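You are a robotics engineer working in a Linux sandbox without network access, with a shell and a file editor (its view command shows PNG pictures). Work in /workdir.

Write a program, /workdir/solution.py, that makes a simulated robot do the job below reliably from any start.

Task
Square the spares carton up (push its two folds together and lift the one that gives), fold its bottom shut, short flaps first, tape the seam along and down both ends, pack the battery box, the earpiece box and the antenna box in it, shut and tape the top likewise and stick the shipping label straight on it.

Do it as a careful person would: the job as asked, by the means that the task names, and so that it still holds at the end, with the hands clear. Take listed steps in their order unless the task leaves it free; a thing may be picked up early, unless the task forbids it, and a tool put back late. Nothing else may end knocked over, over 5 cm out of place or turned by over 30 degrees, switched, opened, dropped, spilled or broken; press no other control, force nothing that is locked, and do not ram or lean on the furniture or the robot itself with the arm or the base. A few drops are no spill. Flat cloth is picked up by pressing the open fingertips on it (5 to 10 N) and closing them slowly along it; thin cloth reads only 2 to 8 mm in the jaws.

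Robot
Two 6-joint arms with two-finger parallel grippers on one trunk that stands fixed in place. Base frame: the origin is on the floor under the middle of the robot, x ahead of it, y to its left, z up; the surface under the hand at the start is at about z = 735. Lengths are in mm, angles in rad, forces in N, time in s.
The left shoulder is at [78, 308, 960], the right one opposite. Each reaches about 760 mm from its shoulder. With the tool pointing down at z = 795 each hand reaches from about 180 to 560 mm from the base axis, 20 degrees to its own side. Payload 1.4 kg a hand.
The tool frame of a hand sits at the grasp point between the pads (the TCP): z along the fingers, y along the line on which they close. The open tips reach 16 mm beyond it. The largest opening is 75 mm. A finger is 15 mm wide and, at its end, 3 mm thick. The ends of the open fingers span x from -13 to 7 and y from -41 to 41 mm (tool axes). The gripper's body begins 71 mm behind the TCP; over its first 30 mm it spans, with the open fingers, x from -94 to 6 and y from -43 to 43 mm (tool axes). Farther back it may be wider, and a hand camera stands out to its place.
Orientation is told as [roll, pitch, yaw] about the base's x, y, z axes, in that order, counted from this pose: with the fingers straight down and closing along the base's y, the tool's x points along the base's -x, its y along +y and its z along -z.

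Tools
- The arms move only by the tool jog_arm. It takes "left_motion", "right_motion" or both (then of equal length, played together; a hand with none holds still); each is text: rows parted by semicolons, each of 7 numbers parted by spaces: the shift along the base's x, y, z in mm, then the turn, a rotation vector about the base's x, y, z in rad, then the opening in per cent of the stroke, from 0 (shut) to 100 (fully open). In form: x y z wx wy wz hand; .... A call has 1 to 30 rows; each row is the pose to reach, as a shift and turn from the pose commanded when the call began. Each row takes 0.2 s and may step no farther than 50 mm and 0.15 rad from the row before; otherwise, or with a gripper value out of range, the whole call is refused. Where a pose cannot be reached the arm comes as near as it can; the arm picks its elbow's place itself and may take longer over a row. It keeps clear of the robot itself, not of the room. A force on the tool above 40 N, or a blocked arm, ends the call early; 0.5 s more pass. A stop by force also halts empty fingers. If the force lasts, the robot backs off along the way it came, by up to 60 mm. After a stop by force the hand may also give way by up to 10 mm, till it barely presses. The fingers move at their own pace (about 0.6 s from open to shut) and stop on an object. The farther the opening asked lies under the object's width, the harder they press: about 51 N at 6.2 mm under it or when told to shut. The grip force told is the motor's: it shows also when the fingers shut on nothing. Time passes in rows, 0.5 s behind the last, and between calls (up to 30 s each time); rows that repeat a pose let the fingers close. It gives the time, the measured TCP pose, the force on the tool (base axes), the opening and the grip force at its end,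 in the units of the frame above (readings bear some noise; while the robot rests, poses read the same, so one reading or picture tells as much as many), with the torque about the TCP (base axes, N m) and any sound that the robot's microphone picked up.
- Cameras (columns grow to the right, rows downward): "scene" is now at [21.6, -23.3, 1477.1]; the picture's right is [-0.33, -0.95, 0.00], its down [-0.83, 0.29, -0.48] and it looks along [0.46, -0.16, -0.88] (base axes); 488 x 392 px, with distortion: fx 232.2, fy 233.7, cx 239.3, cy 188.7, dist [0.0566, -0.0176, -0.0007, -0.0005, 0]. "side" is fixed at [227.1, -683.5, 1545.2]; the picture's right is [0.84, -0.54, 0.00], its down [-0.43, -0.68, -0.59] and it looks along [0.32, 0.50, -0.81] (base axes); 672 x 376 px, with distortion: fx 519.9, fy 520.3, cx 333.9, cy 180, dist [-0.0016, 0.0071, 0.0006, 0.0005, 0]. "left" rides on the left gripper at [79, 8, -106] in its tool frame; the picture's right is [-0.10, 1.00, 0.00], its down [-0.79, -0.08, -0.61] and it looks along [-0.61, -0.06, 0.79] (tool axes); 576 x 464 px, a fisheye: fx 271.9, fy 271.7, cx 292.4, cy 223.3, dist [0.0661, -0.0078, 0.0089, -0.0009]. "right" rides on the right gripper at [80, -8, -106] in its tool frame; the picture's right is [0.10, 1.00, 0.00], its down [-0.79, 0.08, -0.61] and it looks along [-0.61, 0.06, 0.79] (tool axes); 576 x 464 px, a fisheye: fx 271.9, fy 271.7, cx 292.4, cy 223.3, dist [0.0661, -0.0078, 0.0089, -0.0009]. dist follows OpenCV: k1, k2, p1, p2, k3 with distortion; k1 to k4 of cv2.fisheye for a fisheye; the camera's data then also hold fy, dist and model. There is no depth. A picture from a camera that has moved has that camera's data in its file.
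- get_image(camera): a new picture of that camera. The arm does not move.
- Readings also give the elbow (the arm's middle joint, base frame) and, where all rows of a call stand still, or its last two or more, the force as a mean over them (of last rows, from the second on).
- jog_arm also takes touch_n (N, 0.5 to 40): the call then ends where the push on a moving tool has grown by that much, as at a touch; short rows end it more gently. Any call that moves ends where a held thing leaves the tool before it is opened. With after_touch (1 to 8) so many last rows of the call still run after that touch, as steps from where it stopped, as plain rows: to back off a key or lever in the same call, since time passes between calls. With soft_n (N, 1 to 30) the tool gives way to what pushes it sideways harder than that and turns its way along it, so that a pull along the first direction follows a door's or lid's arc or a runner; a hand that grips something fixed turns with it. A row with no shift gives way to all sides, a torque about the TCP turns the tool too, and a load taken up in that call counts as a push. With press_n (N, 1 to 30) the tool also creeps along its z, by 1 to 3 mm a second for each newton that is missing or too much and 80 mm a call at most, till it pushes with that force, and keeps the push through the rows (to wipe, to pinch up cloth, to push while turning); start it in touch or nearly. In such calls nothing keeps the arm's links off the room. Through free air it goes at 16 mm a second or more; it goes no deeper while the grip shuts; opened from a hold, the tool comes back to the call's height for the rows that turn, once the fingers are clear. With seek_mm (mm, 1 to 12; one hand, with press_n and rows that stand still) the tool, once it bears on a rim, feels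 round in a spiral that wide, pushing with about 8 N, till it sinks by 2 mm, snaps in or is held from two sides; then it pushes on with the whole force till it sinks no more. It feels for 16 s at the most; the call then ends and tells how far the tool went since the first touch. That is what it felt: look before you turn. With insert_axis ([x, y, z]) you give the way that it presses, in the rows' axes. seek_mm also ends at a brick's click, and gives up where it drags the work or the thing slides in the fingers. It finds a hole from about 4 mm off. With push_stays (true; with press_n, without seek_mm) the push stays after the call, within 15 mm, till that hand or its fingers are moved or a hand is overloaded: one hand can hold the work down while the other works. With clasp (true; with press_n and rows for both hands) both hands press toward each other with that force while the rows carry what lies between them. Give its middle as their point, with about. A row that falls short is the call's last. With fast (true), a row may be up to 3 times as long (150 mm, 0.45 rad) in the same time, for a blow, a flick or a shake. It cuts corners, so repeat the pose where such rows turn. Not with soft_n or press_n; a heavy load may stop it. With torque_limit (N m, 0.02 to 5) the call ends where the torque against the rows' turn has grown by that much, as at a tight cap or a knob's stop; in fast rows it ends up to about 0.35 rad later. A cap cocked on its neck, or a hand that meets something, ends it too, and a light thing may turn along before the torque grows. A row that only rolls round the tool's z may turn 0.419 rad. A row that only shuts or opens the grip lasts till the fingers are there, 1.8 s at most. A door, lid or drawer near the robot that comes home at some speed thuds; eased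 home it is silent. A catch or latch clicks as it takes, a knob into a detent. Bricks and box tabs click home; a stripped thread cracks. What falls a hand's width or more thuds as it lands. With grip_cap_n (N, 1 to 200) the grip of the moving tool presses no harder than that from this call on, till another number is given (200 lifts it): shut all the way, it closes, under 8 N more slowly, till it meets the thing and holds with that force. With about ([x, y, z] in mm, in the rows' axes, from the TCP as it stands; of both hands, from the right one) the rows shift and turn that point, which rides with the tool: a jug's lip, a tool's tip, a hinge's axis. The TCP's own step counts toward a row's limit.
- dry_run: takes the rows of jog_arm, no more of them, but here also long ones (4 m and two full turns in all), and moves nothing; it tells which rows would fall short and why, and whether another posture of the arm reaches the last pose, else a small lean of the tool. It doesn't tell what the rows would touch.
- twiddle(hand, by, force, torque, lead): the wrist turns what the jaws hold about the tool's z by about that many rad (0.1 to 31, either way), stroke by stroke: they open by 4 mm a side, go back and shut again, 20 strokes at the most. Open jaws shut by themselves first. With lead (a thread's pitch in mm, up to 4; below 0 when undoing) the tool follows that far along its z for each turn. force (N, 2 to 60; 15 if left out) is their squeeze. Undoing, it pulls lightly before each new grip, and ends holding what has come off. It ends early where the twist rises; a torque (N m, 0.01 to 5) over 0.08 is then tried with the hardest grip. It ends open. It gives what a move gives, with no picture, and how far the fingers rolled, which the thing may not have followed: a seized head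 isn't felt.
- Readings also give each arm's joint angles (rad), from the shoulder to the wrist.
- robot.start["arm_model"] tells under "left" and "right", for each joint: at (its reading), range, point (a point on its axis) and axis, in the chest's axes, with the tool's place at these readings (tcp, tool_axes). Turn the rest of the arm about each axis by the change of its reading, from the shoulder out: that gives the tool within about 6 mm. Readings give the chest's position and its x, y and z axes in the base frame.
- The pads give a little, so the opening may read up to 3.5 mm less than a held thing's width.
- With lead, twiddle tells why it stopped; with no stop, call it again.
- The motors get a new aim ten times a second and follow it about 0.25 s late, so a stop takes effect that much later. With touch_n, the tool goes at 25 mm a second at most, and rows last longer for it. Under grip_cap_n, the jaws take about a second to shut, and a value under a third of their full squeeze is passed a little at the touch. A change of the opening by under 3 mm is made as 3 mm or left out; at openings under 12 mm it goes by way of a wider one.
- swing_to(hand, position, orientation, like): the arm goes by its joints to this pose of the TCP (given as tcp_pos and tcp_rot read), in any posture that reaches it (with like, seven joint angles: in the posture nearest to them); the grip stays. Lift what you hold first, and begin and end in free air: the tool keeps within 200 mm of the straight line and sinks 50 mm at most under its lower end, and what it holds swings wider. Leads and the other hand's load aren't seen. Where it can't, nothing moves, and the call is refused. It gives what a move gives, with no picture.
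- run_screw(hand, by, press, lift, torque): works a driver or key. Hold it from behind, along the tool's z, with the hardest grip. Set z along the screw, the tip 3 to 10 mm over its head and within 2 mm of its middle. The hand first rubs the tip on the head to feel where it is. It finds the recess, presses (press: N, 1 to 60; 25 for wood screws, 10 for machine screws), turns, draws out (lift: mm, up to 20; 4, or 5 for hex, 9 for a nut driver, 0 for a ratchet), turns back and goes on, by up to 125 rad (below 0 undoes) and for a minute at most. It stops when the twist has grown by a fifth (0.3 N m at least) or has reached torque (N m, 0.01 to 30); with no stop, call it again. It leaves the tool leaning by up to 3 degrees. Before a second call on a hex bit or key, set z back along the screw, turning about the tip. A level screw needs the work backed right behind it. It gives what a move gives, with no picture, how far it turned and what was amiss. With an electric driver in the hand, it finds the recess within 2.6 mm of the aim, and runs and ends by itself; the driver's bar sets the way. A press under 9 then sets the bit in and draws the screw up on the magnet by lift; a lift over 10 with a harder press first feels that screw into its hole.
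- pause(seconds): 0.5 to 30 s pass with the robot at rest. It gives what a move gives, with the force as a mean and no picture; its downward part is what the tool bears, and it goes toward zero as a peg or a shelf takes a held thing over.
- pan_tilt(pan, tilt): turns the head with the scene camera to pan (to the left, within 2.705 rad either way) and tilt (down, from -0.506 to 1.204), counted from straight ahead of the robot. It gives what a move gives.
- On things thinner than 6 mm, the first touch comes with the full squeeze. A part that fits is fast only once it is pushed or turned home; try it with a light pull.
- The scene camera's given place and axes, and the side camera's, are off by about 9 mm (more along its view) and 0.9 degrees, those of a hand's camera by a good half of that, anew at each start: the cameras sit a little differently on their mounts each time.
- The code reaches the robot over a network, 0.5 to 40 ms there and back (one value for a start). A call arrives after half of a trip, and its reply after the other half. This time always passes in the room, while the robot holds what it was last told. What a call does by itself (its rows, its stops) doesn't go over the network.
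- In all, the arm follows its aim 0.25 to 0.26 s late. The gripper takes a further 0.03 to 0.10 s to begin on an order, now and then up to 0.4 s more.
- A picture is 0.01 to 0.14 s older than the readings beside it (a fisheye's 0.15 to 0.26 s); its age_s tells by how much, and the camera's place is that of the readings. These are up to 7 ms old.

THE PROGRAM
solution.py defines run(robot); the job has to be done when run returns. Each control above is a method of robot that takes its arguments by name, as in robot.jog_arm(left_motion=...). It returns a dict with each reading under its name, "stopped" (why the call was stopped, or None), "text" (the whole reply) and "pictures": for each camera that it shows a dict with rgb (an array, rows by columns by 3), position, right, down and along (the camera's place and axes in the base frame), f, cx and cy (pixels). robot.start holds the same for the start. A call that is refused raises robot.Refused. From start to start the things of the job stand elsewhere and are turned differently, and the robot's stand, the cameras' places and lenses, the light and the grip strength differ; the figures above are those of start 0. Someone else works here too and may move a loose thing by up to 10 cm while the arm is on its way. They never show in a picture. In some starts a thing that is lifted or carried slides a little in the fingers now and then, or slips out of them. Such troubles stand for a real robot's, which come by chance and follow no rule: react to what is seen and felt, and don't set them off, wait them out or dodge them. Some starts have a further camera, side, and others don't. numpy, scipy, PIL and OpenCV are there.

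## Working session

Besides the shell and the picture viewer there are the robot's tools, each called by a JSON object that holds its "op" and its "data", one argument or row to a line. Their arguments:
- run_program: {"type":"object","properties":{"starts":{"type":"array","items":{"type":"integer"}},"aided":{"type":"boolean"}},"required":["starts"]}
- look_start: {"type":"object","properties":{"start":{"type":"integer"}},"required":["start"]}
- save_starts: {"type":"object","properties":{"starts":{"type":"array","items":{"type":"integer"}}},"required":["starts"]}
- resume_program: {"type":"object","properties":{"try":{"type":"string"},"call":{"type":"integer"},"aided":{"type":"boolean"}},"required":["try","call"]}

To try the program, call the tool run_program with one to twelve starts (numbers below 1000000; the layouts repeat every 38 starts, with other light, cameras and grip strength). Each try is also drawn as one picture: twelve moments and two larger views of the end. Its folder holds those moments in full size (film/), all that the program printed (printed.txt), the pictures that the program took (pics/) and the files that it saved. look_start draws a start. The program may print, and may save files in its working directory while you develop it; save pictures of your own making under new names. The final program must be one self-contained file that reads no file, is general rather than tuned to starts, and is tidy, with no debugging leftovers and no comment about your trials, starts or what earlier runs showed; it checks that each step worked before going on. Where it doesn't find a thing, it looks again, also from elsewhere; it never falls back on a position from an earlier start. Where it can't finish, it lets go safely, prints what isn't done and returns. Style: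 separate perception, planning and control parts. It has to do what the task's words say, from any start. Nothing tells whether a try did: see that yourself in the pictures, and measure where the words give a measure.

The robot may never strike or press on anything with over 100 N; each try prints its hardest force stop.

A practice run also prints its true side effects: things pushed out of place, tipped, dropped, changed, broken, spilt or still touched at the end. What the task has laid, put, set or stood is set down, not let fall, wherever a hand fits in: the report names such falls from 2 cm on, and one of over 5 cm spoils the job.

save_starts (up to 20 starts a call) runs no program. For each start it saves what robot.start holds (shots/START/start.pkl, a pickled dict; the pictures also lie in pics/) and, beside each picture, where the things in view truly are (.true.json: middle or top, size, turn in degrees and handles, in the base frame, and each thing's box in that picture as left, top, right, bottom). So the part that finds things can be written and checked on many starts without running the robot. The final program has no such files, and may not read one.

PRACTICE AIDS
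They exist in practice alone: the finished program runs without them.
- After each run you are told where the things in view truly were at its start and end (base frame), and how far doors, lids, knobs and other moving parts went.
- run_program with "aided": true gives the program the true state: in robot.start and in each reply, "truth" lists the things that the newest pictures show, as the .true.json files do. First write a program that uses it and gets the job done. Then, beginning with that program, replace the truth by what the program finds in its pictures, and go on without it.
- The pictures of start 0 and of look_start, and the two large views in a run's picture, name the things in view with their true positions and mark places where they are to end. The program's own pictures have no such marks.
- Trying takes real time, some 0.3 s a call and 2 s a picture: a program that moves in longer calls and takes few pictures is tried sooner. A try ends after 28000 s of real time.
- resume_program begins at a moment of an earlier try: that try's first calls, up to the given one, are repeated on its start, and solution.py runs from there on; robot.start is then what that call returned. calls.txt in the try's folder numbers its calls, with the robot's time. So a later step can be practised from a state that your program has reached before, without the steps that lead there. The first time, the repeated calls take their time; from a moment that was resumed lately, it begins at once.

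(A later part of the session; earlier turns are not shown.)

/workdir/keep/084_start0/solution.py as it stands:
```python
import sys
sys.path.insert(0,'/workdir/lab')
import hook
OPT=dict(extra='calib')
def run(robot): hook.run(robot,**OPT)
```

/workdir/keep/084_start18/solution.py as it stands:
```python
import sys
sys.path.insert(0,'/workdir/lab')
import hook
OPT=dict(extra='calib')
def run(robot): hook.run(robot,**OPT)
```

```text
truly, at the start (base frame, mm): spares carton middle [488.0, -232.0, 737.0], turned -110.0 degrees; battery box middle [403.0, 66.0, 749.0], turned 146.0 degrees; spares carton inside top [446.0, -216.0, 823.0], turned -110.0 degrees; earpiece box middle [523.0, 9.0, 751.0], turned -160.0 degrees; antenna box middle [650.0, 102.0, 748.0], turned -4.0 degrees; shipping label middle [654.0, -9.0, 810.0], turned -105.0 degrees; spares carton front bottom flap middle [400.0, -199.0, 737.0], turned to 0.0 degrees (shut 90.0, open 0.0); spares carton left bottom flap middle [415.0, -168.0, 744.0], turned to 0.0 degrees (shut 90.0, open 0.0); spares carton back bottom flap middle [341.0, -359.0, 747.0], turned to 0.0 degrees (shut 90.0, open 0.0); spares carton right bottom flap middle [332.0, -393.0, 740.0], turned to -0.0 degrees (shut 90.0, open 0.0); spares carton left wall middle [500.0, -199.0, 744.0], turned to 2.0 degrees (shut 90.0, open 0.0); spares carton back wall middle [429.0, -391.0, 747.0], turned to 178.0 degrees (shut 90.0, open 0.0); spares carton right wall middle [416.0, -424.0, 740.0], turned to 2.0 degrees (shut 90.0, open 0.0); spares carton left top flap middle [584.0, -230.0, 744.0], turned to 0.0 degrees (shut 90.0, open 0.0); spares carton front top flap middle [576.0, -264.0, 737.0], turned to 0.0 degrees (shut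 90.0, open 0.0); spares carton back top flap middle [517.0, -424.0, 747.0], turned to 0.0 degrees (shut 90.0, open 0.0)
truly, at the end (base frame, mm): spares carton middle [502.0, -57.0, 787.0], turned -63.0 degrees; battery box middle [387.0, -132.0, 755.0], turned 120.0 degrees; spares carton inside top [425.0, -97.0, 743.0], turned -63.0 degrees; earpiece box middle [581.0, 60.0, 751.0], turned 168.0 degrees; antenna box middle [629.0, 132.0, 748.0], turned -9.0 degrees; shipping label middle [654.0, -9.0, 810.0], turned -105.0 degrees; red tape gun middle [425.0, -633.0, 764.0], turned 36.0 degrees; spares carton left top flap middle [371.0, 8.0, 877.0], turned to 1.4 degrees (shut 90.0, open 0.0); spares carton right top flap middle [482.0, -208.0, 877.0], turned to 0.0 degrees (shut 90.0, open 0.0); spares carton back top flap middle [351.0, -142.0, 881.0], turned to 1.2 degrees (shut 90.0, open 0.0); spares carton left wall middle [370.0, 9.0, 787.0], turned to 87.7 degrees (shut 90.0, open 0.0); spares carton right wall middle [481.0, -208.0, 787.0], turned to 87.7 degrees (shut 90.0, open 0.0)
truly, parts that move: spares carton front bottom flap turns from 90 (shut) to 0 (open) degrees: 0 at the start, -0.4 to 90.3 on the way, 90.2 at the end; spares carton left bottom flap turns from 90 (shut) to 0 (open) degrees: 0 at the start, -0.5 to 144.4 on the way, 89.9 at the end; spares carton back bottom flap turns from 90 (shut) to 0 (open) degrees: 0 at the start, -11.3 to 90.3 on the way, 90.1 at the end; spares carton right bottom flap turns from 90 (shut) to 0 (open) degrees: -0 at the start, -0 to 147.2 on the way, 89.9 at the end; spares carton left wall turns from 90 (shut) to 0 (open) degrees: 2 at the start, 2 to 135 on the way, 87.7 at the end; spares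 carton back wall turns from 90 (shut) to 0 (open) degrees: 178 at the start, 45 to 178 on the way, 92.3 at the end; spares carton right wall turns from 90 (shut) to 0 (open) degrees: 2 at the start, 2 to 135 on the way, 87.7 at the end; spares carton left top flap turns from 90 (shut) to 0 (open) degrees: 0 at the start, 0 to 3.1 on the way, 1.4 at the end
Trouble: the left arm has no room to drag the earpiece box.
Trouble: the left arm has no room to drag the earpiece box.
Trouble: the left arm has no room to drag the earpiece box.
Trouble: the left arm has no room to drag the earpiece box.
Trouble: the left arm has no room to drag the earpiece box.
Trouble: the left arm has no room to drag the earpiece box.
Trouble: the left arm has no room to drag the earpiece box.
Trouble: the left arm has no room to drag the earpiece box.
Trouble: the left arm has no room to drag the earpiece box.
Trouble: the left arm has no room to drag the earpiece box.
Trouble: the left arm has no room to drag the earpiece box.
Trouble: the left arm has no room to drag the earpiece box.
Trouble: the left arm has no room to drag the earpiece box.
Trouble: the left arm has no room to drag the earpiece box.
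Trouble: the left arm has no room to drag the earpiece box.
Trouble: the left arm has no room to drag the earpiece box.
Trouble: the left arm has no room to drag the earpiece box.
Trouble: the left arm has no room to drag the earpiece box.
Trouble: the left arm has no room to drag the earpiece box.
Not done: pack the boxes; fold the top shut; tape the top; stick the label on; put the tape gun back

start 5030: the program ran to its end; ended at 1075 s after 563 calls; force stops 0; side effects: none; picture: runs/137_start5030/film.png
truly, at the start (base frame, mm): spares carton middle [450.0, -95.0, 737.0], turned -90.0 degrees; battery box middle [361.0, 78.0, 749.0], turned -26.0 degrees; spares carton inside top [405.0, -95.0, 823.0], turned -90.0 degrees; earpiece box middle [301.0, 179.0, 751.0], turned 46.0 degrees; antenna box middle [401.0, 253.0, 748.0], turned -83.0 degrees; shipping label middle [600.0, 150.0, 810.0], turned -90.0 degrees; spares carton left bottom flap middle [360.0, -60.0, 744.0], turned to 0.0 degrees (shut 90.0, open 0.0); spares carton front bottom flap middle [356.0, -95.0, 737.0], turned to 0.0 degrees (shut 90.0, open 0.0); spares carton left wall middle [450.0, -60.0, 744.0], turned to 2.0 degrees (shut 90.0, open 0.0); spares carton back bottom flap middle [356.0, -265.0, 747.0], turned to 0.0 degrees (shut 90.0, open 0.0); spares carton right bottom flap middle [360.0, -300.0, 740.0], turned to -0.0 degrees (shut 90.0, open 0.0); spares carton back wall middle [450.0, -265.0, 747.0], turned to 178.0 degrees (shut 90.0, open 0.0); spares carton left top flap middle [540.0, -60.0, 744.0], turned to 0.0 degrees (shut 90.0, open 0.0); spares carton front top flap middle [544.0, -95.0, 737.0], turned to 0.0 degrees (shut 90.0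, open 0.0); spares carton right wall middle [450.0, -300.0, 740.0], turned to 2.0 degrees (shut 90.0, open 0.0); label feeder middle [626.0, 150.0, 772.0], turned -90.0 degrees
truly, at the end (base frame, mm): spares carton middle [536.0, -82.0, 787.0], turned -43.0 degrees; battery box middle [449.0, -199.0, 755.0], turned -43.0 degrees; spares carton inside top [478.0, -146.0, 743.0], turned -43.0 degrees; earpiece box middle [533.0, -116.0, 757.0], turned -41.0 degrees; antenna box middle [472.0, -150.0, 755.0], turned -39.0 degrees; shipping label middle [511.0, -121.0, 840.0], turned -133.0 degrees; red tape gun middle [470.0, -517.0, 764.0], turned 11.0 degrees; spares carton back wall middle [424.0, -214.0, 787.0], turned to 92.3 degrees (shut 90.0, open 0.0); spares carton back top flap middle [453.0, -182.0, 838.0], turned to 90.2 degrees (shut 90.0, open 0.0); spares carton right top flap middle [537.0, -202.0, 834.0], turned to 90.0 degrees (shut 90.0, open 0.0); label feeder middle [626.0, 150.0, 772.0], turned -90.0 degrees
truly, parts that move: spares carton left bottom flap turns from 90 (shut) to 0 (open) degrees: 0 at the start, 0 to 146.7 on the way, 89.7 at the end; spares carton front bottom flap turns from 90 (shut) to 0 (open) degrees: 0 at the start, -0.4 to 90.3 on the way, 90 at the end; spares carton left wall turns from 90 (shut) to 0 (open) degrees: 2 at the start, 2 to 135 on the way, 87.7 at the end; spares carton back bottom flap turns from 90 (shut) to 0 (open) degrees: 0 at the start, -9.4 to 90.3 on the way, 90 at the end; spares carton right bottom flap turns from 90 (shut) to 0 (open) degrees: -0 at the start, -0 to 146.3 on the way, 89.7 at the end; spares carton back wall turns from 90 (shut) to 0 (open) degrees: 178 at the start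, 45 to 178 on the way, 92.3 at the end; spares carton left top flap turns from 90 (shut) to 0 (open) degrees: 0 at the start, 0 to 147.9 on the way, 90 at the end; spares carton front top flap turns from 90 (shut) to 0 (open) degrees: 0 at the start, -2.7 to 90.3 on the way, 90.3 at the end
Trouble: the earpiece box is not between the fingers.

start 5031: the program ran to its end; ended at 1222 s after 652 calls; force stops 0; side effects: none; picture: runs/137_start5031/film.png
truly, at the start (base frame, mm): spares carton middle [408.0, -106.0, 737.0], turned -5.0 degrees; battery box middle [398.0, 149.0, 749.0], turned -104.0 degrees; spares carton inside top [404.0, -151.0, 823.0], turned -5.0 degrees; earpiece box middle [457.0, 266.0, 751.0], turned 28.0 degrees; antenna box middle [347.0, 302.0, 748.0], turned 59.0 degrees; shipping label middle [592.0, 280.0, 810.0], turned -105.0 degrees; spares carton left wall middle [373.0, -103.0, 744.0], turned to 2.0 degrees (shut 90.0, open 0.0); spares carton left top flap middle [380.0, -14.0, 744.0], turned to 0.0 degrees (shut 90.0, open 0.0); spares carton left bottom flap middle [365.0, -193.0, 744.0], turned to 0.0 degrees (shut 90.0, open 0.0); spares carton front top flap middle [416.0, -13.0, 737.0], turned to 0.0 degrees (shut 90.0, open 0.0); spares carton front bottom flap middle [400.0, -200.0, 737.0], turned to 0.0 degrees (shut 90.0, open 0.0); spares carton back wall middle [577.0, -120.0, 747.0], turned to 178.0 degrees (shut 90.0, open 0.0); spares carton back top flap middle [585.0, -27.0, 747.0], turned to 0.0 degrees (shut 90.0, open 0.0); label feeder middle [617.0, 274.0, 772.0], turned -105.0 degrees; spares carton back bottom flap middle [569.0, -214.0, 747.0], turned to 0.0 degrees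 (shut 90.0, open 0.0); spares carton right bottom flap middle [605.0, -213.0, 740.0], turned to -0.0 degrees (shut 90.0, open 0.0)
truly, at the end (base frame, mm): spares carton middle [532.0, -70.0, 787.0], turned -44.0 degrees; battery box middle [443.0, -186.0, 755.0], turned -44.0 degrees; spares carton inside top [472.0, -133.0, 743.0], turned -44.0 degrees; earpiece box middle [516.0, -95.0, 756.0], turned -39.0 degrees; antenna box middle [456.0, -130.0, 755.0], turned -42.0 degrees; shipping label middle [498.0, -110.0, 840.0], turned -133.0 degrees; red tape gun middle [480.0, -390.0, 764.0], turned 10.0 degrees; label feeder middle [620.0, 276.0, 772.0], turned -106.0 degrees; spares carton back wall middle [413.0, -196.0, 787.0], turned to 90.4 degrees (shut 90.0, open 0.0); spares carton back top flap middle [443.0, -165.0, 838.0], turned to 90.2 degrees (shut 90.0, open 0.0)
truly, parts that move: spares carton left wall turns from 90 (shut) to 0 (open) degrees: 2 at the start, 2 to 135 on the way, 89.6 at the end; spares carton left top flap turns from 90 (shut) to 0 (open) degrees: 0 at the start, 0 to 139.2 on the way, 90 at the end; spares carton left bottom flap turns from 90 (shut) to 0 (open) degrees: 0 at the start, 0 to 146.4 on the way, 89.7 at the end; spares carton front top flap turns from 90 (shut) to 0 (open) degrees: 0 at the start, -3 to 90.3 on the way, 90.3 at the end; spares carton front bottom flap turns from 90 (shut) to 0 (open) degrees: 0 at the start, -0.8 to 90.3 on the way, 90 at the end; spares carton back wall turns from 90 (shut) to 0 (open) degrees: 178 at the start, 45 to 178 on the way, 90.4 at the end; spares carton back top flap turns from 90 (shut) to 0 (open) degrees: 0 at the start, -3.3 to 90.3 on the way, 90.2 at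 the end; spares carton back bottom flap turns from 90 (shut) to 0 (open) degrees: 0 at the start, -12.5 to 90.3 on the way, 90 at the end
Trouble: the battery box is not between the fingers.
Trouble: the earpiece box is not between the fingers.
Trouble: the earpiece box is not between the fingers.
Trouble: the earpiece box is not between the fingers.
Trouble: the earpiece box is not between the fingers.
Trouble: the earpiece box is not between the fingers.
Trouble: the earpiece box is not between the fingers.
Trouble: the earpiece box is not between the fingers.

start 5032: the program ran to its end; ended at 1087 s after 554 calls; force stops 0; side effects: none; picture: runs/137_start5032/film.png
truly, at the start (base frame, mm): spares carton middle [371.0, -128.0, 737.0], turned -64.0 degrees; battery box middle [467.0, 142.0, 749.0], turned -66.0 degrees; spares carton inside top [331.0, -148.0, 823.0], turned -64.0 degrees; earpiece box middle [465.0, 250.0, 751.0], turned -78.0 degrees; antenna box middle [334.0, 143.0, 748.0], turned 19.0 degrees; shipping label middle [638.0, 123.0, 810.0], turned -70.0 degrees; spares carton left wall middle [355.0, -96.0, 744.0], turned to 2.0 degrees (shut 90.0, open 0.0); spares carton left bottom flap middle [274.0, -136.0, 744.0], turned to 0.0 degrees (shut 90.0, open 0.0); spares carton front bottom flap middle [287.0, -170.0, 737.0], turned to 0.0 degrees (shut 90.0, open 0.0); spares carton left top flap middle [435.0, -56.0, 744.0], turned to 0.0 degrees (shut 90.0, open 0.0); spares carton front top flap middle [454.0, -86.0, 737.0], turned to 0.0 degrees (shut 90.0, open 0.0); spares carton back wall middle [446.0, -280.0, 747.0], turned to 178.0 degrees (shut 90.0, open 0.0); spares carton back bottom flap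 middle [362.0, -322.0, 747.0], turned to 0.0 degrees (shut 90.0, open 0.0); spares carton back top flap middle [530.0, -238.0, 747.0], turned to 0.0 degrees (shut 90.0, open 0.0); spares carton right wall middle [462.0, -311.0, 740.0], turned to 2.0 degrees (shut 90.0, open 0.0); spares carton right bottom flap middle [381.0, -351.0, 740.0], turned to -0.0 degrees (shut 90.0, open 0.0)
truly, at the end (base frame, mm): spares carton middle [541.0, -88.0, 787.0], turned -43.0 degrees; battery box middle [448.0, -201.0, 755.0], turned -43.0 degrees; spares carton inside top [482.0, -151.0, 743.0], turned -43.0 degrees; earpiece box middle [532.0, -118.0, 757.0], turned -41.0 degrees; antenna box middle [481.0, -154.0, 755.0], turned -41.0 degrees; shipping label middle [518.0, -117.0, 840.0], turned -134.0 degrees; red tape gun middle [532.0, -481.0, 764.0], turned 5.0 degrees; spares carton back wall middle [423.0, -215.0, 787.0], turned to 90.2 degrees (shut 90.0, open 0.0); spares carton back top flap middle [452.0, -183.0, 838.0], turned to 90.2 degrees (shut 90.0, open 0.0); spares carton right top flap middle [539.0, -205.0, 833.0], turned to 91.6 degrees (shut 90.0, open 0.0)
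truly, parts that move: spares carton left wall turns from 90 (shut) to 0 (open) degrees: 2 at the start, 2 to 135 on the way, 89.8 at the end; spares carton left bottom flap turns from 90 (shut) to 0 (open) degrees: 0 at the start, 0 to 147.7 on the way, 89.7 at the end; spares carton front bottom flap turns from 90 (shut) to 0 (open) degrees: 0 at the start, -0.6 to 90.3 on the way, 90 at the end; spares carton left top flap turns from 90 (shut) to 0 (open) degrees: 0 at the start, 0 to 147.9 on the way, 90.7 at the end; spares carton front top flap turns from 90 (shut) to 0 (open) degrees: 0 at the start, -2.8 to 90.3 on the way, 90.3 at the end; spares carton back wall turns from 90 (shut) to 0 (open) degrees: 178 at the start, 45 to 178 on the way, 90.2 at the end; spares carton back bottom flap turns from 90 (shut) to 0 (open) degrees: 0 at the start, -11.6 to 90.3 on the way, 90 at the end; spares carton back top flap turns from 90 (shut) to 0 (open) degrees: 0 at the start, -3.9 to 90.4 on the way, 90.2 at the end

start 5033: the program ran to its end; ended at 1047 s after 541 calls; force stops 0; side effects: none; picture: runs/137_start5033/film.png
truly, at the start (base frame, mm): spares carton middle [443.0, -152.0, 737.0], turned -105.0 degrees; battery box middle [332.0, 87.0, 749.0], turned -59.0 degrees; spares carton inside top [400.0, -140.0, 823.0], turned -105.0 degrees; earpiece box middle [467.0, 72.0, 751.0], turned -9.0 degrees; antenna box middle [459.0, 177.0, 748.0], turned -180.0 degrees; shipping label middle [627.0, 126.0, 810.0], turned -61.0 degrees; spares carton front bottom flap middle [353.0, -127.0, 737.0], turned to 0.0 degrees (shut 90.0, open 0.0); spares carton left bottom flap middle [366.0, -94.0, 744.0], turned to 0.0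 degrees (shut 90.0, open 0.0); spares carton back bottom flap middle [308.0, -291.0, 747.0], turned to 0.0 degrees (shut 90.0, open 0.0); spares carton left wall middle [452.0, -118.0, 744.0], turned to 2.0 degrees (shut 90.0, open 0.0); spares carton right bottom flap middle [302.0, -326.0, 740.0], turned to -0.0 degrees (shut 90.0, open 0.0); spares carton back wall middle [398.0, -316.0, 747.0], turned to 178.0 degrees (shut 90.0, open 0.0); spares carton right wall middle [389.0, -350.0, 740.0], turned to 2.0 degrees (shut 90.0, open 0.0); spares carton left top flap middle [539.0, -142.0, 744.0], turned to 0.0 degrees (shut 90.0, open 0.0); spares carton front top flap middle [534.0, -177.0, 737.0], turned to 0.0 degrees (shut 90.0, open 0.0); spares carton back top flap middle [489.0, -340.0, 747.0], turned to 0.0 degrees (shut 90.0, open 0.0)
truly, at the end (base frame, mm): spares carton middle [538.0, -97.0, 787.0], turned -44.0 degrees; battery box middle [446.0, -211.0, 755.0], turned -44.0 degrees; spares carton inside top [478.0, -159.0, 743.0], turned -44.0 degrees; earpiece box middle [527.0, -128.0, 757.0], turned -39.0 degrees; antenna box middle [472.0, -162.0, 755.0], turned 138.0 degrees; shipping label middle [512.0, -127.0, 840.0], turned -134.0 degrees; red tape gun middle [511.0, -512.0, 764.0], turned 18.0 degrees; spares carton back wall middle [421.0, -225.0, 787.0], turned to 91.7 degrees (shut 90.0, open 0.0); spares carton back top flap middle [451.0, -194.0, 838.0], turned to 90.2 degrees (shut 90.0, open 0.0); spares carton right top flap middle [535.0, -217.0, 834.0], turned to 90.0 degrees (shut 90.0, open 0.0)
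truly, parts that move: spares carton front bottom flap turns from 90 (shut) to 0 (open) degrees: 0 at the start, -0.5 to 90.3 on the way, 90 at the end; spares carton left bottom flap turns from 90 (shut) to 0 (open) degrees: 0 at the start, -0.3 to 146.4 on the way, 89.7 at the end; spares carton back bottom flap turns from 90 (shut) to 0 (open) degrees: 0 at the start, -9.9 to 90.3 on the way, 90 at the end; spares carton left wall turns from 90 (shut) to 0 (open) degrees: 2 at the start, 2 to 135 on the way, 88.3 at the end; spares carton right bottom flap turns from 90 (shut) to 0 (open) degrees: -0 at the start, -0 to 146.4 on the way, 89.7 at the end; spares carton back wall turns from 90 (shut) to 0 (open) degrees: 178 at the start, 45 to 178 on the way, 91.7 at the end; spares carton right wall turns from 90 (shut) to 0 (open) degrees: 2 at the start, 2 to 135 on the way, 88.3 at the end; spares carton left top flap turns from 90 (shut) to 0 (open) degrees: 0 at the start, 0 to 144.7 on the way, 90 at the end

start 5034: the program ran to its end; ended at 1310 s after 894 calls; force stops 0; side effects: none; picture: runs/137_start5034/film.png
truly, at the start (base frame, mm): spares carton middle [515.0, -261.0, 737.0], turned -92.0 degrees; battery box middle [454.0, -61.0, 749.0], turned -18.0 degrees; spares carton inside top [471.0, -259.0, 823.0], turned -92.0 degrees; earpiece box middle [604.0, -65.0, 751.0], turned -56.0 degrees; antenna box middle [442.0, 84.0, 748.0], turned 110.0 degrees; shipping label middle [718.0, 52.0, 810.0], turned -73.0 degrees; spares carton front bottom flap middle [421.0, -258.0, 737.0], turned to 0.0 degrees (shut 90.0, open 0.0); spares carton left bottom flap middle [426.0, -223.0, 744.0], turned to 0.0 degrees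 (shut 90.0, open 0.0); spares carton back bottom flap middle [417.0, -428.0, 747.0], turned to 0.0 degrees (shut 90.0, open 0.0); spares carton left wall middle [516.0, -226.0, 744.0], turned to 2.0 degrees (shut 90.0, open 0.0); spares carton back wall middle [510.0, -430.0, 747.0], turned to 178.0 degrees (shut 90.0, open 0.0); spares carton left top flap middle [606.0, -228.0, 744.0], turned to 0.0 degrees (shut 90.0, open 0.0); spares carton front top flap middle [609.0, -263.0, 737.0], turned to 0.0 degrees (shut 90.0, open 0.0); spares carton back top flap middle [604.0, -433.0, 747.0], turned to 0.0 degrees (shut 90.0, open 0.0)
truly, at the end (base frame, mm): spares carton middle [499.0, 11.0, 787.0], turned -54.0 degrees; battery box middle [388.0, -80.0, 755.0], turned -58.0 degrees; spares carton inside top [429.0, -40.0, 743.0], turned -54.0 degrees; earpiece box middle [471.0, -7.0, 756.0], turned -49.0 degrees; antenna box middle [534.0, 132.0, 748.0], turned 91.0 degrees; shipping label middle [718.0, 52.0, 810.0], turned -73.0 degrees; red tape gun middle [480.0, -608.0, 764.0], turned 32.0 degrees; spares carton left top flap middle [356.0, 59.0, 877.0], turned to 0.4 degrees (shut 90.0, open 0.0); spares carton left wall middle [356.0, 59.0, 787.0], turned to 90.7 degrees (shut 90.0, open 0.0); spares carton front top flap middle [498.0, 11.0, 881.0], turned to 1.1 degrees (shut 90.0, open 0.0); spares carton left bottom flap middle [381.0, 24.0, 741.0], turned to 89.9 degrees (shut 90.0, open 0.0)
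truly, parts that move: spares carton front bottom flap turns from 90 (shut) to 0 (open) degrees: 0 at the start, -0.5 to 90.3 on the way, 90.1 at the end; spares carton left bottom flap turns from 90 (shut) to 0 (open) degrees: 0 at the start, 0 to 141.7 on the way, 89.9 at the end; spares carton back bottom flap turns from 90 (shut) to 0 (open) degrees: 0 at the start, -10.6 to 90.3 on the way, 90.1 at the end; spares carton left wall turns from 90 (shut) to 0 (open) degrees: 2 at the start, 2 to 133.7 on the way, 90.7 at the end; spares carton back wall turns from 90 (shut) to 0 (open) degrees: 178 at the start, 46.3 to 178 on the way, 89.3 at the end; spares carton left top flap turns from 90 (shut) to 0 (open) degrees: 0 at the start, 0 to 0.4 on the way, 0.4 at the end; spares carton front top flap turns from 90 (shut) to 0 (open) degrees: 0 at the start, -2.9 to 2.1 on the way, 1.1 at the end; spares carton back top flap turns from 90 (shut) to 0 (open) degrees: 0 at the start, -0.7 to 5.7 on the way, 1.1 at the end
Trouble: the antenna box is not between the fingers.
Trouble: the antenna box was not found.
Trouble: the antenna box was not found.
Trouble: the antenna box was not found.
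Trouble: the antenna box was not found.
Trouble: the antenna box was not found.
Trouble: the antenna box was not found.
Trouble: the antenna box was not found.
Trouble: the antenna box was not found.
Trouble: the antenna box was not found.
Trouble: the antenna box was not found.
Trouble: the antenna box was not found.
Trouble: the antenna box was not found.
Trouble: the antenna box was not found.
Trouble: the antenna box was not found.
Trouble: the antenna box was not found.
Trouble: the antenna box was not found.
Trouble: the antenna box was not found.
Not done: pack the boxes; fold the top shut; tape the top; stick the label on; put the tape gun back

start 5035: the program ran to its end; ended at 1103 s after 562 calls; force stops 0; side effects: none; picture: runs/137_start5035/film.png
truly, at the start (base frame, mm): spares carton middle [421.0, -137.0, 737.0], turned -84.0 degrees; battery box middle [276.0, 40.0, 749.0], turned -165.0 degrees; spares carton inside top [376.0, -142.0, 823.0], turned -84.0 degrees; earpiece box middle [465.0, 57.0, 751.0], turned 20.0 degrees; antenna box middle [415.0, 178.0, 748.0], turned -32.0 degrees; shipping label middle [576.0, 100.0, 810.0], turned -69.0 degrees; spares carton front bottom flap middle [327.0, -148.0, 737.0], turned to 0.0 degrees (shut 90.0, open 0.0); spares carton left bottom flap middle [327.0, -112.0, 744.0], turned to 0.0 degrees (shut 90.0, open 0.0); spares carton left wall middle [417.0, -102.0, 744.0], turned to 2.0 degrees (shut 90.0, open 0.0); spares carton back bottom flap middle [346.0, -316.0, 747.0], turned to 0.0 degrees (shut 90.0, open 0.0); spares carton back wall middle [439.0, -306.0, 747.0], turned to 178.0 degrees (shut 90.0, open 0.0); spares carton right bottom flap middle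 [353.0, -351.0, 740.0], turned to -0.0 degrees (shut 90.0, open 0.0); spares carton right wall middle [443.0, -341.0, 740.0], turned to 2.0 degrees (shut 90.0, open 0.0); spares carton front top flap middle [514.0, -127.0, 737.0], turned to 0.0 degrees (shut 90.0, open 0.0); spares carton left top flap middle [506.0, -93.0, 744.0], turned to 0.0 degrees (shut 90.0, open 0.0); spares carton back top flap middle [532.0, -296.0, 747.0], turned to 0.0 degrees (shut 90.0, open 0.0)
truly, at the end (base frame, mm): spares carton middle [508.0, -138.0, 787.0], turned -48.0 degrees; battery box middle [411.0, -247.0, 755.0], turned -47.0 degrees; spares carton inside top [444.0, -196.0, 743.0], turned -48.0 degrees; earpiece box middle [499.0, -170.0, 757.0], turned -45.0 degrees; antenna box middle [446.0, -197.0, 755.0], turned -46.0 degrees; shipping label middle [483.0, -170.0, 840.0], turned -140.0 degrees; red tape gun middle [410.0, -534.0, 764.0], turned 9.0 degrees; spares carton back wall middle [385.0, -260.0, 787.0], turned to 92.3 degrees (shut 90.0, open 0.0); spares carton back top flap middle [417.0, -231.0, 838.0], turned to 90.2 degrees (shut 90.0, open 0.0); spares carton right top flap middle [499.0, -258.0, 834.0], turned to 90.4 degrees (shut 90.0, open 0.0); spares carton right wall middle [529.0, -289.0, 787.0], turned to 87.7 degrees (shut 90.0, open 0.0); spares carton back bottom flap middle [417.0, -231.0, 737.0], turned to 90.0 degrees (shut 90.0, open 0.0); spares carton right bottom flap middle [499.0, -258.0, 740.0], turned to 89.7 degrees (shut 90.0, open 0.0); label feeder middle [600.0, 110.0, 772.0], turned -69.0 degrees; spares carton front top flap middle [477.0, -167.0, 838.0], turned to 90.3 degrees (shut 90.0, open 0.0); spares carton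 left top flap middle [395.0, -140.0, 834.0], turned to 90.0 degrees (shut 90.0, open 0.0)
truly, parts that move: spares carton front bottom flap turns from 90 (shut) to 0 (open) degrees: 0 at the start, -0.9 to 90.3 on the way, 90 at the end; spares carton left bottom flap turns from 90 (shut) to 0 (open) degrees: 0 at the start, -0.5 to 144.3 on the way, 89.7 at the end; spares carton left wall turns from 90 (shut) to 0 (open) degrees: 2 at the start, 2 to 135 on the way, 87.7 at the end; spares carton back bottom flap turns from 90 (shut) to 0 (open) degrees: 0 at the start, -9.9 to 90.3 on the way, 90 at the end; spares carton back wall turns from 90 (shut) to 0 (open) degrees: 178 at the start, 45 to 178 on the way, 92.3 at the end; spares carton right bottom flap turns from 90 (shut) to 0 (open) degrees: -0 at the start, -0 to 148.5 on the way, 89.7 at the end; spares carton right wall turns from 90 (shut) to 0 (open) degrees: 2 at the start, 2 to 135 on the way, 87.7 at the end; spares carton front top flap turns from 90 (shut) to 0 (open) degrees: 0 at the start, -1.9 to 90.3 on the way, 90.3 at the end
Trouble: the battery box is not between the fingers.

start 5036: the program ran to its end; ended at 1054 s after 550 calls; force stops 0; side effects: none; picture: runs/137_start5036/film.png
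truly, at the start (base frame, mm): spares carton middle [418.0, -142.0, 737.0], turned -83.0 degrees; battery box middle [487.0, 196.0, 749.0], turned 176.0 degrees; spares carton inside top [373.0, -147.0, 823.0], turned -83.0 degrees; earpiece box middle [366.0, 75.0, 751.0], turned 65.0 degrees; antenna box middle [625.0, 212.0, 748.0], turned 32.0 degrees; shipping label middle [578.0, 85.0, 810.0], turned -102.0 degrees; spares carton left bottom flap middle [324.0, -118.0, 744.0], turned to 0.0 degrees (shut 90.0, open 0.0); spares carton front bottom flap middle [324.0, -153.0, 737.0], turned to 0.0 degrees (shut 90.0, open 0.0); spares carton left wall middle [413.0, -107.0, 744.0], turned to 2.0 degrees (shut 90.0, open 0.0); label feeder middle [603.0, 80.0, 772.0], turned -102.0 degrees; spares carton back bottom flap middle [345.0, -322.0, 747.0], turned to 0.0 degrees (shut 90.0, open 0.0); spares carton left top flap middle [502.0, -96.0, 744.0], turned to 0.0 degrees (shut 90.0, open 0.0); spares carton front top flap middle [511.0, -130.0, 737.0], turned to 0.0 degrees (shut 90.0, open 0.0); spares carton back wall middle [439.0, -310.0, 747.0], turned to 178.0 degrees (shut 90.0, open 0.0); spares carton right bottom flap middle [354.0, -356.0, 740.0], turned to -0.0 degrees (shut 90.0, open 0.0); spares carton right wall middle [443.0, -345.0, 740.0], turned to 2.0 degrees (shut 90.0, open 0.0)
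truly, at the end (base frame, mm): spares carton middle [542.0, -103.0, 787.0], turned -43.0 degrees; battery box middle [449.0, -214.0, 755.0], turned 135.0 degrees; spares carton inside top [482.0, -166.0, 743.0], turned -43.0 degrees; earpiece box middle [535.0, -135.0, 757.0], turned 139.0 degrees; antenna box middle [480.0, -167.0, 755.0], turned -42.0 degrees; shipping label middle [511.0, -131.0, 840.0], turned -134.0 degrees; spares carton back wall middle [422.0, -229.0, 787.0], turned to 90.2 degrees (shut 90.0, open 0.0); spares carton back top flap middle [452.0, -198.0, 838.0], turned to 90.2 degrees (shut 90.0, open 0.0); red tape gun middle [627.0, -552.0, 764.0], turned 5.0 degrees; spares carton right top flap middle [539.0, -220.0, 834.0], turned to 90.0 degrees (shut 90.0, open 0.0); spares carton right wall middle [570.0, -250.0, 787.0], turned to 89.8 degrees (shut 90.0, open 0.0)
truly, parts that move: spares carton left bottom flap turns from 90 (shut) to 0 (open) degrees: 0 at the start, 0 to 148.9 on the way, 89.7 at the end; spares carton front bottom flap turns from 90 (shut) to 0 (open) degrees: 0 at the start, -0.8 to 90.3 on the way, 90 at the end; spares carton left wall turns from 90 (shut) to 0 (open) degrees: 2 at the start, 2 to 135 on the way, 89.8 at the end; spares carton back bottom flap turns from 90 (shut) to 0 (open) degrees: 0 at the start, -10.3 to 90.3 on the way, 90 at the end; spares carton left top flap turns from 90 (shut) to 0 (open) degrees: 0 at the start, 0 to 146.2 on the way, 90 at the end; spares carton front top flap turns from 90 (shut) to 0 (open) degrees: 0 at the start, -2.2 to 90.3 on the way, 90.3 at the end; spares carton back wall turns from 90 (shut) to 0 (open) degrees: 178 at the start, 45 to 178 on the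 way, 90.2 at the end; spares carton right bottom flap turns from 90 (shut) to 0 (open) degrees: -0 at the start, -0 to 146.8 on the way, 89.7 at the end

start 5037: the program ran to its end; ended at 1084 s after 555 calls; force stops 0; side effects: none; picture: runs/137_start5037/film.png
truly, at the start (base frame, mm): spares carton middle [405.0, -264.0, 737.0], turned -59.0 degrees; battery box middle [372.0, 123.0, 749.0], turned 168.0 degrees; spares carton inside top [367.0, -287.0, 823.0], turned -59.0 degrees; earpiece box middle [294.0, -25.0, 751.0], turned -20.0 degrees; antenna box middle [491.0, -24.0, 748.0], turned 107.0 degrees; shipping label middle [626.0, 75.0, 810.0], turned -86.0 degrees; spares carton left bottom flap middle [310.0, -280.0, 744.0], turned to 0.0 degrees (shut 90.0, open 0.0); spares carton front bottom flap middle [325.0, -312.0, 737.0], turned to 0.0 degrees (shut 90.0, open 0.0); spares carton left wall middle [387.0, -234.0, 744.0], turned to 2.0 degrees (shut 90.0, open 0.0); spares carton back bottom flap middle [412.0, -458.0, 747.0], turned to 0.0 degrees (shut 90.0, open 0.0); spares carton back wall middle [492.0, -410.0, 747.0], turned to 178.0 degrees (shut 90.0, open 0.0); spares carton right bottom flap middle [433.0, -486.0, 740.0], turned to -0.0 degrees (shut 90.0, open 0.0); spares carton left top flap middle [464.0, -188.0, 744.0], turned to 0.0 degrees (shut 90.0, open 0.0); spares carton front top flap middle [486.0, -216.0, 737.0], turned to 0.0 degrees (shut 90.0, open 0.0); spares carton back top flap middle [573.0, -362.0, 747.0], turned to 0.0 degrees (shut 90.0, open 0.0); red tape gun middle [515.0, -600.0, 764.0], turned 15.0 degrees
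truly, at the end (base frame, mm): spares carton middle [525.0, -119.0, 787.0], turned -43.0 degrees; battery box middle [435.0, -235.0, 755.0], turned 137.0 degrees; spares carton inside top [466.0, -183.0, 743.0], turned -43.0 degrees; earpiece box middle [519.0, -155.0, 757.0], turned -38.0 degrees; antenna box middle [466.0, -183.0, 755.0], turned 139.0 degrees; shipping label middle [502.0, -153.0, 840.0], turned -135.0 degrees; red tape gun middle [515.0, -593.0, 764.0], turned 16.0 degrees; spares carton back wall middle [410.0, -249.0, 787.0], turned to 91.2 degrees (shut 90.0, open 0.0); spares carton back top flap middle [439.0, -217.0, 838.0], turned to 90.2 degrees (shut 90.0, open 0.0); spares carton right top flap middle [525.0, -238.0, 834.0], turned to 90.7 degrees (shut 90.0, open 0.0); spares carton right wall middle [557.0, -267.0, 787.0], turned to 88.8 degrees (shut 90.0, open 0.0); spares carton back bottom flap middle [439.0, -217.0, 737.0], turned to 90.0 degrees (shut 90.0, open 0.0)
truly, parts that move: spares carton left bottom flap turns from 90 (shut) to 0 (open) degrees: 0 at the start, 0 to 146.9 on the way, 89.7 at the end; spares carton front bottom flap turns from 90 (shut) to 0 (open) degrees: 0 at the start, -0.6 to 90.3 on the way, 90 at the end; spares carton left wall turns from 90 (shut) to 0 (open) degrees: 2 at the start, 2 to 135 on the way, 88.8 at the end; spares carton back bottom flap turns from 90 (shut) to 0 (open) degrees: 0 at the start, -11.3 to 90.3 on the way, 90 at the end; spares carton back wall turns from 90 (shut) to 0 (open) degrees: 178 at the start, 45 to 178 on the way, 91.2 at the end; spares carton right bottom flap turns from 90 (shut) to 0 (open) degrees: -0 at the start, -0 to 149.5 on the way, 89.7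 at the end; spares carton left top flap turns from 90 (shut) to 0 (open) degrees: 0 at the start, 0 to 156.3 on the way, 95.1 at the end; spares carton front top flap turns from 90 (shut) to 0 (open) degrees: 0 at the start, -2.3 to 90.5 on the way, 90.3 at the end
```

```bash
cd /workdir && ls && wc -l src/*.py solution.py && ls runs | tail -15
```

```text
dev
keep
lab
pics
runs
shots
solution.py
src
start0
tmp
v
   219 src/control.py
    93 src/eyes.py
   271 src/geometry.py
   862 src/job.py
   531 src/perception.py
   861 src/planning.py
   252 src/things.py
  3088 solution.py
  6177 total
136_start3999
136_start4024
136_start4025
137_start5026
137_start5027
137_start5028
137_start5029
137_start5030
137_start5031
137_start5032
137_start5033
137_start5034
137_start5035
137_start5036
137_start5037
```

```bash
cd /workdir && grep -n "^    def \|^def \|^class " src/job.py
```

```text
11:def succeeds(action):
20:class Job:
23:    def __init__(self, robot):
32:    def plan(self):
47:    def repeat(self, step, turns):
58:    def let_go(self):
64:    def free(self, hand):
72:    def stand_clear(self):
77:    def carton(self):
81:    def table(self):
86:    def survey(self):
102:    def see_feeder(self):
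106:    def see_gun(self):
110:    def see_flat(self):
114:    def see_box(self, name):
126:    def see_boxes(self):
129:    def see_carton(self, *guesses, turn=20):
133:    def see_lying(self):
138:    def see_standing(self):
145:    def drag(self, ways, name, force):
167:    def drag_carton(self, spot):
171:    def park_box(self, keep_out):
179:    def slide_box(self, box, goal):
191:    def grip_box(self, box, way):
200:    def check_box(self, box, slack=4):
204:    def pinch(self, way):
211:    def check_pinch(self):
215:    def unpinch(self):
220:    def tow(self, spot):
229:    def take_gun(self, way):
242:    def check_gun(self):
246:    def put_gun(self, spot):
253:    def put_gun_back(self):
262:    def move_gun(self, spot, leeway=18):
277:    def square_up(self):
299:    def raise_wall(self, tube):
311:    def meet_folds(self, tube, angle, force, lag, lean):
336:    def push_folds(self, tube, angle, force, lag, lean):
341:    def check_folds(self, tube, angle):
345:    def overfold(self, tube):
358:    def stand_up(self):
383:    def fold_shut(self):
402:    def lies_flat(self, side):
407:    def splay(self, side):
418:    def fold_short_flap(self, side, way):
435:    def overfold_flap(self, side, way):
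449:    def fold_long_flaps(self):
455:    def fold_long_flap(self, side):
480:    def hold_short_flap(self, folding):
489:    def tape(self):
510:    def is_taped(self):
520:    def hold_seam(self):
534:    def turn_over(self):
549:    def roll(self, blocks):
576:    def pack(self):
592:    def take_box(self, box, way):
608:    def put_box_back(self):
621:    def put_box(self, box, carton):
652:    def spread(self):
660:    def look_inside(self, carton):
667:    def label(self):
682:    def peel_label(self, way, onward):
695:    def lay_label(self, laying):
706:    def dab(self, point):
713:    def press_label(self, label):
723:class Taping:
731:    def __init__(self, job, aside):
736:    def place(self, along, up, lean, push=0.0, down=0.0):
740:    def aim(self, along, up, lean, push=0.0, down=0.0):
746:    def roller(self):
749:    def move(self, *stations, step=8):
758:    def miss(self, station):
761:    def check(self, station):
765:    def sight(self):
777:    def see_seam(self):
780:    def settle(self, *stations):
790:    def climb(self):
800:    def land(self):
813:    def cross(self, *places):
819:    def descend(self):
836:    def run(self):
855:def run(robot):
```

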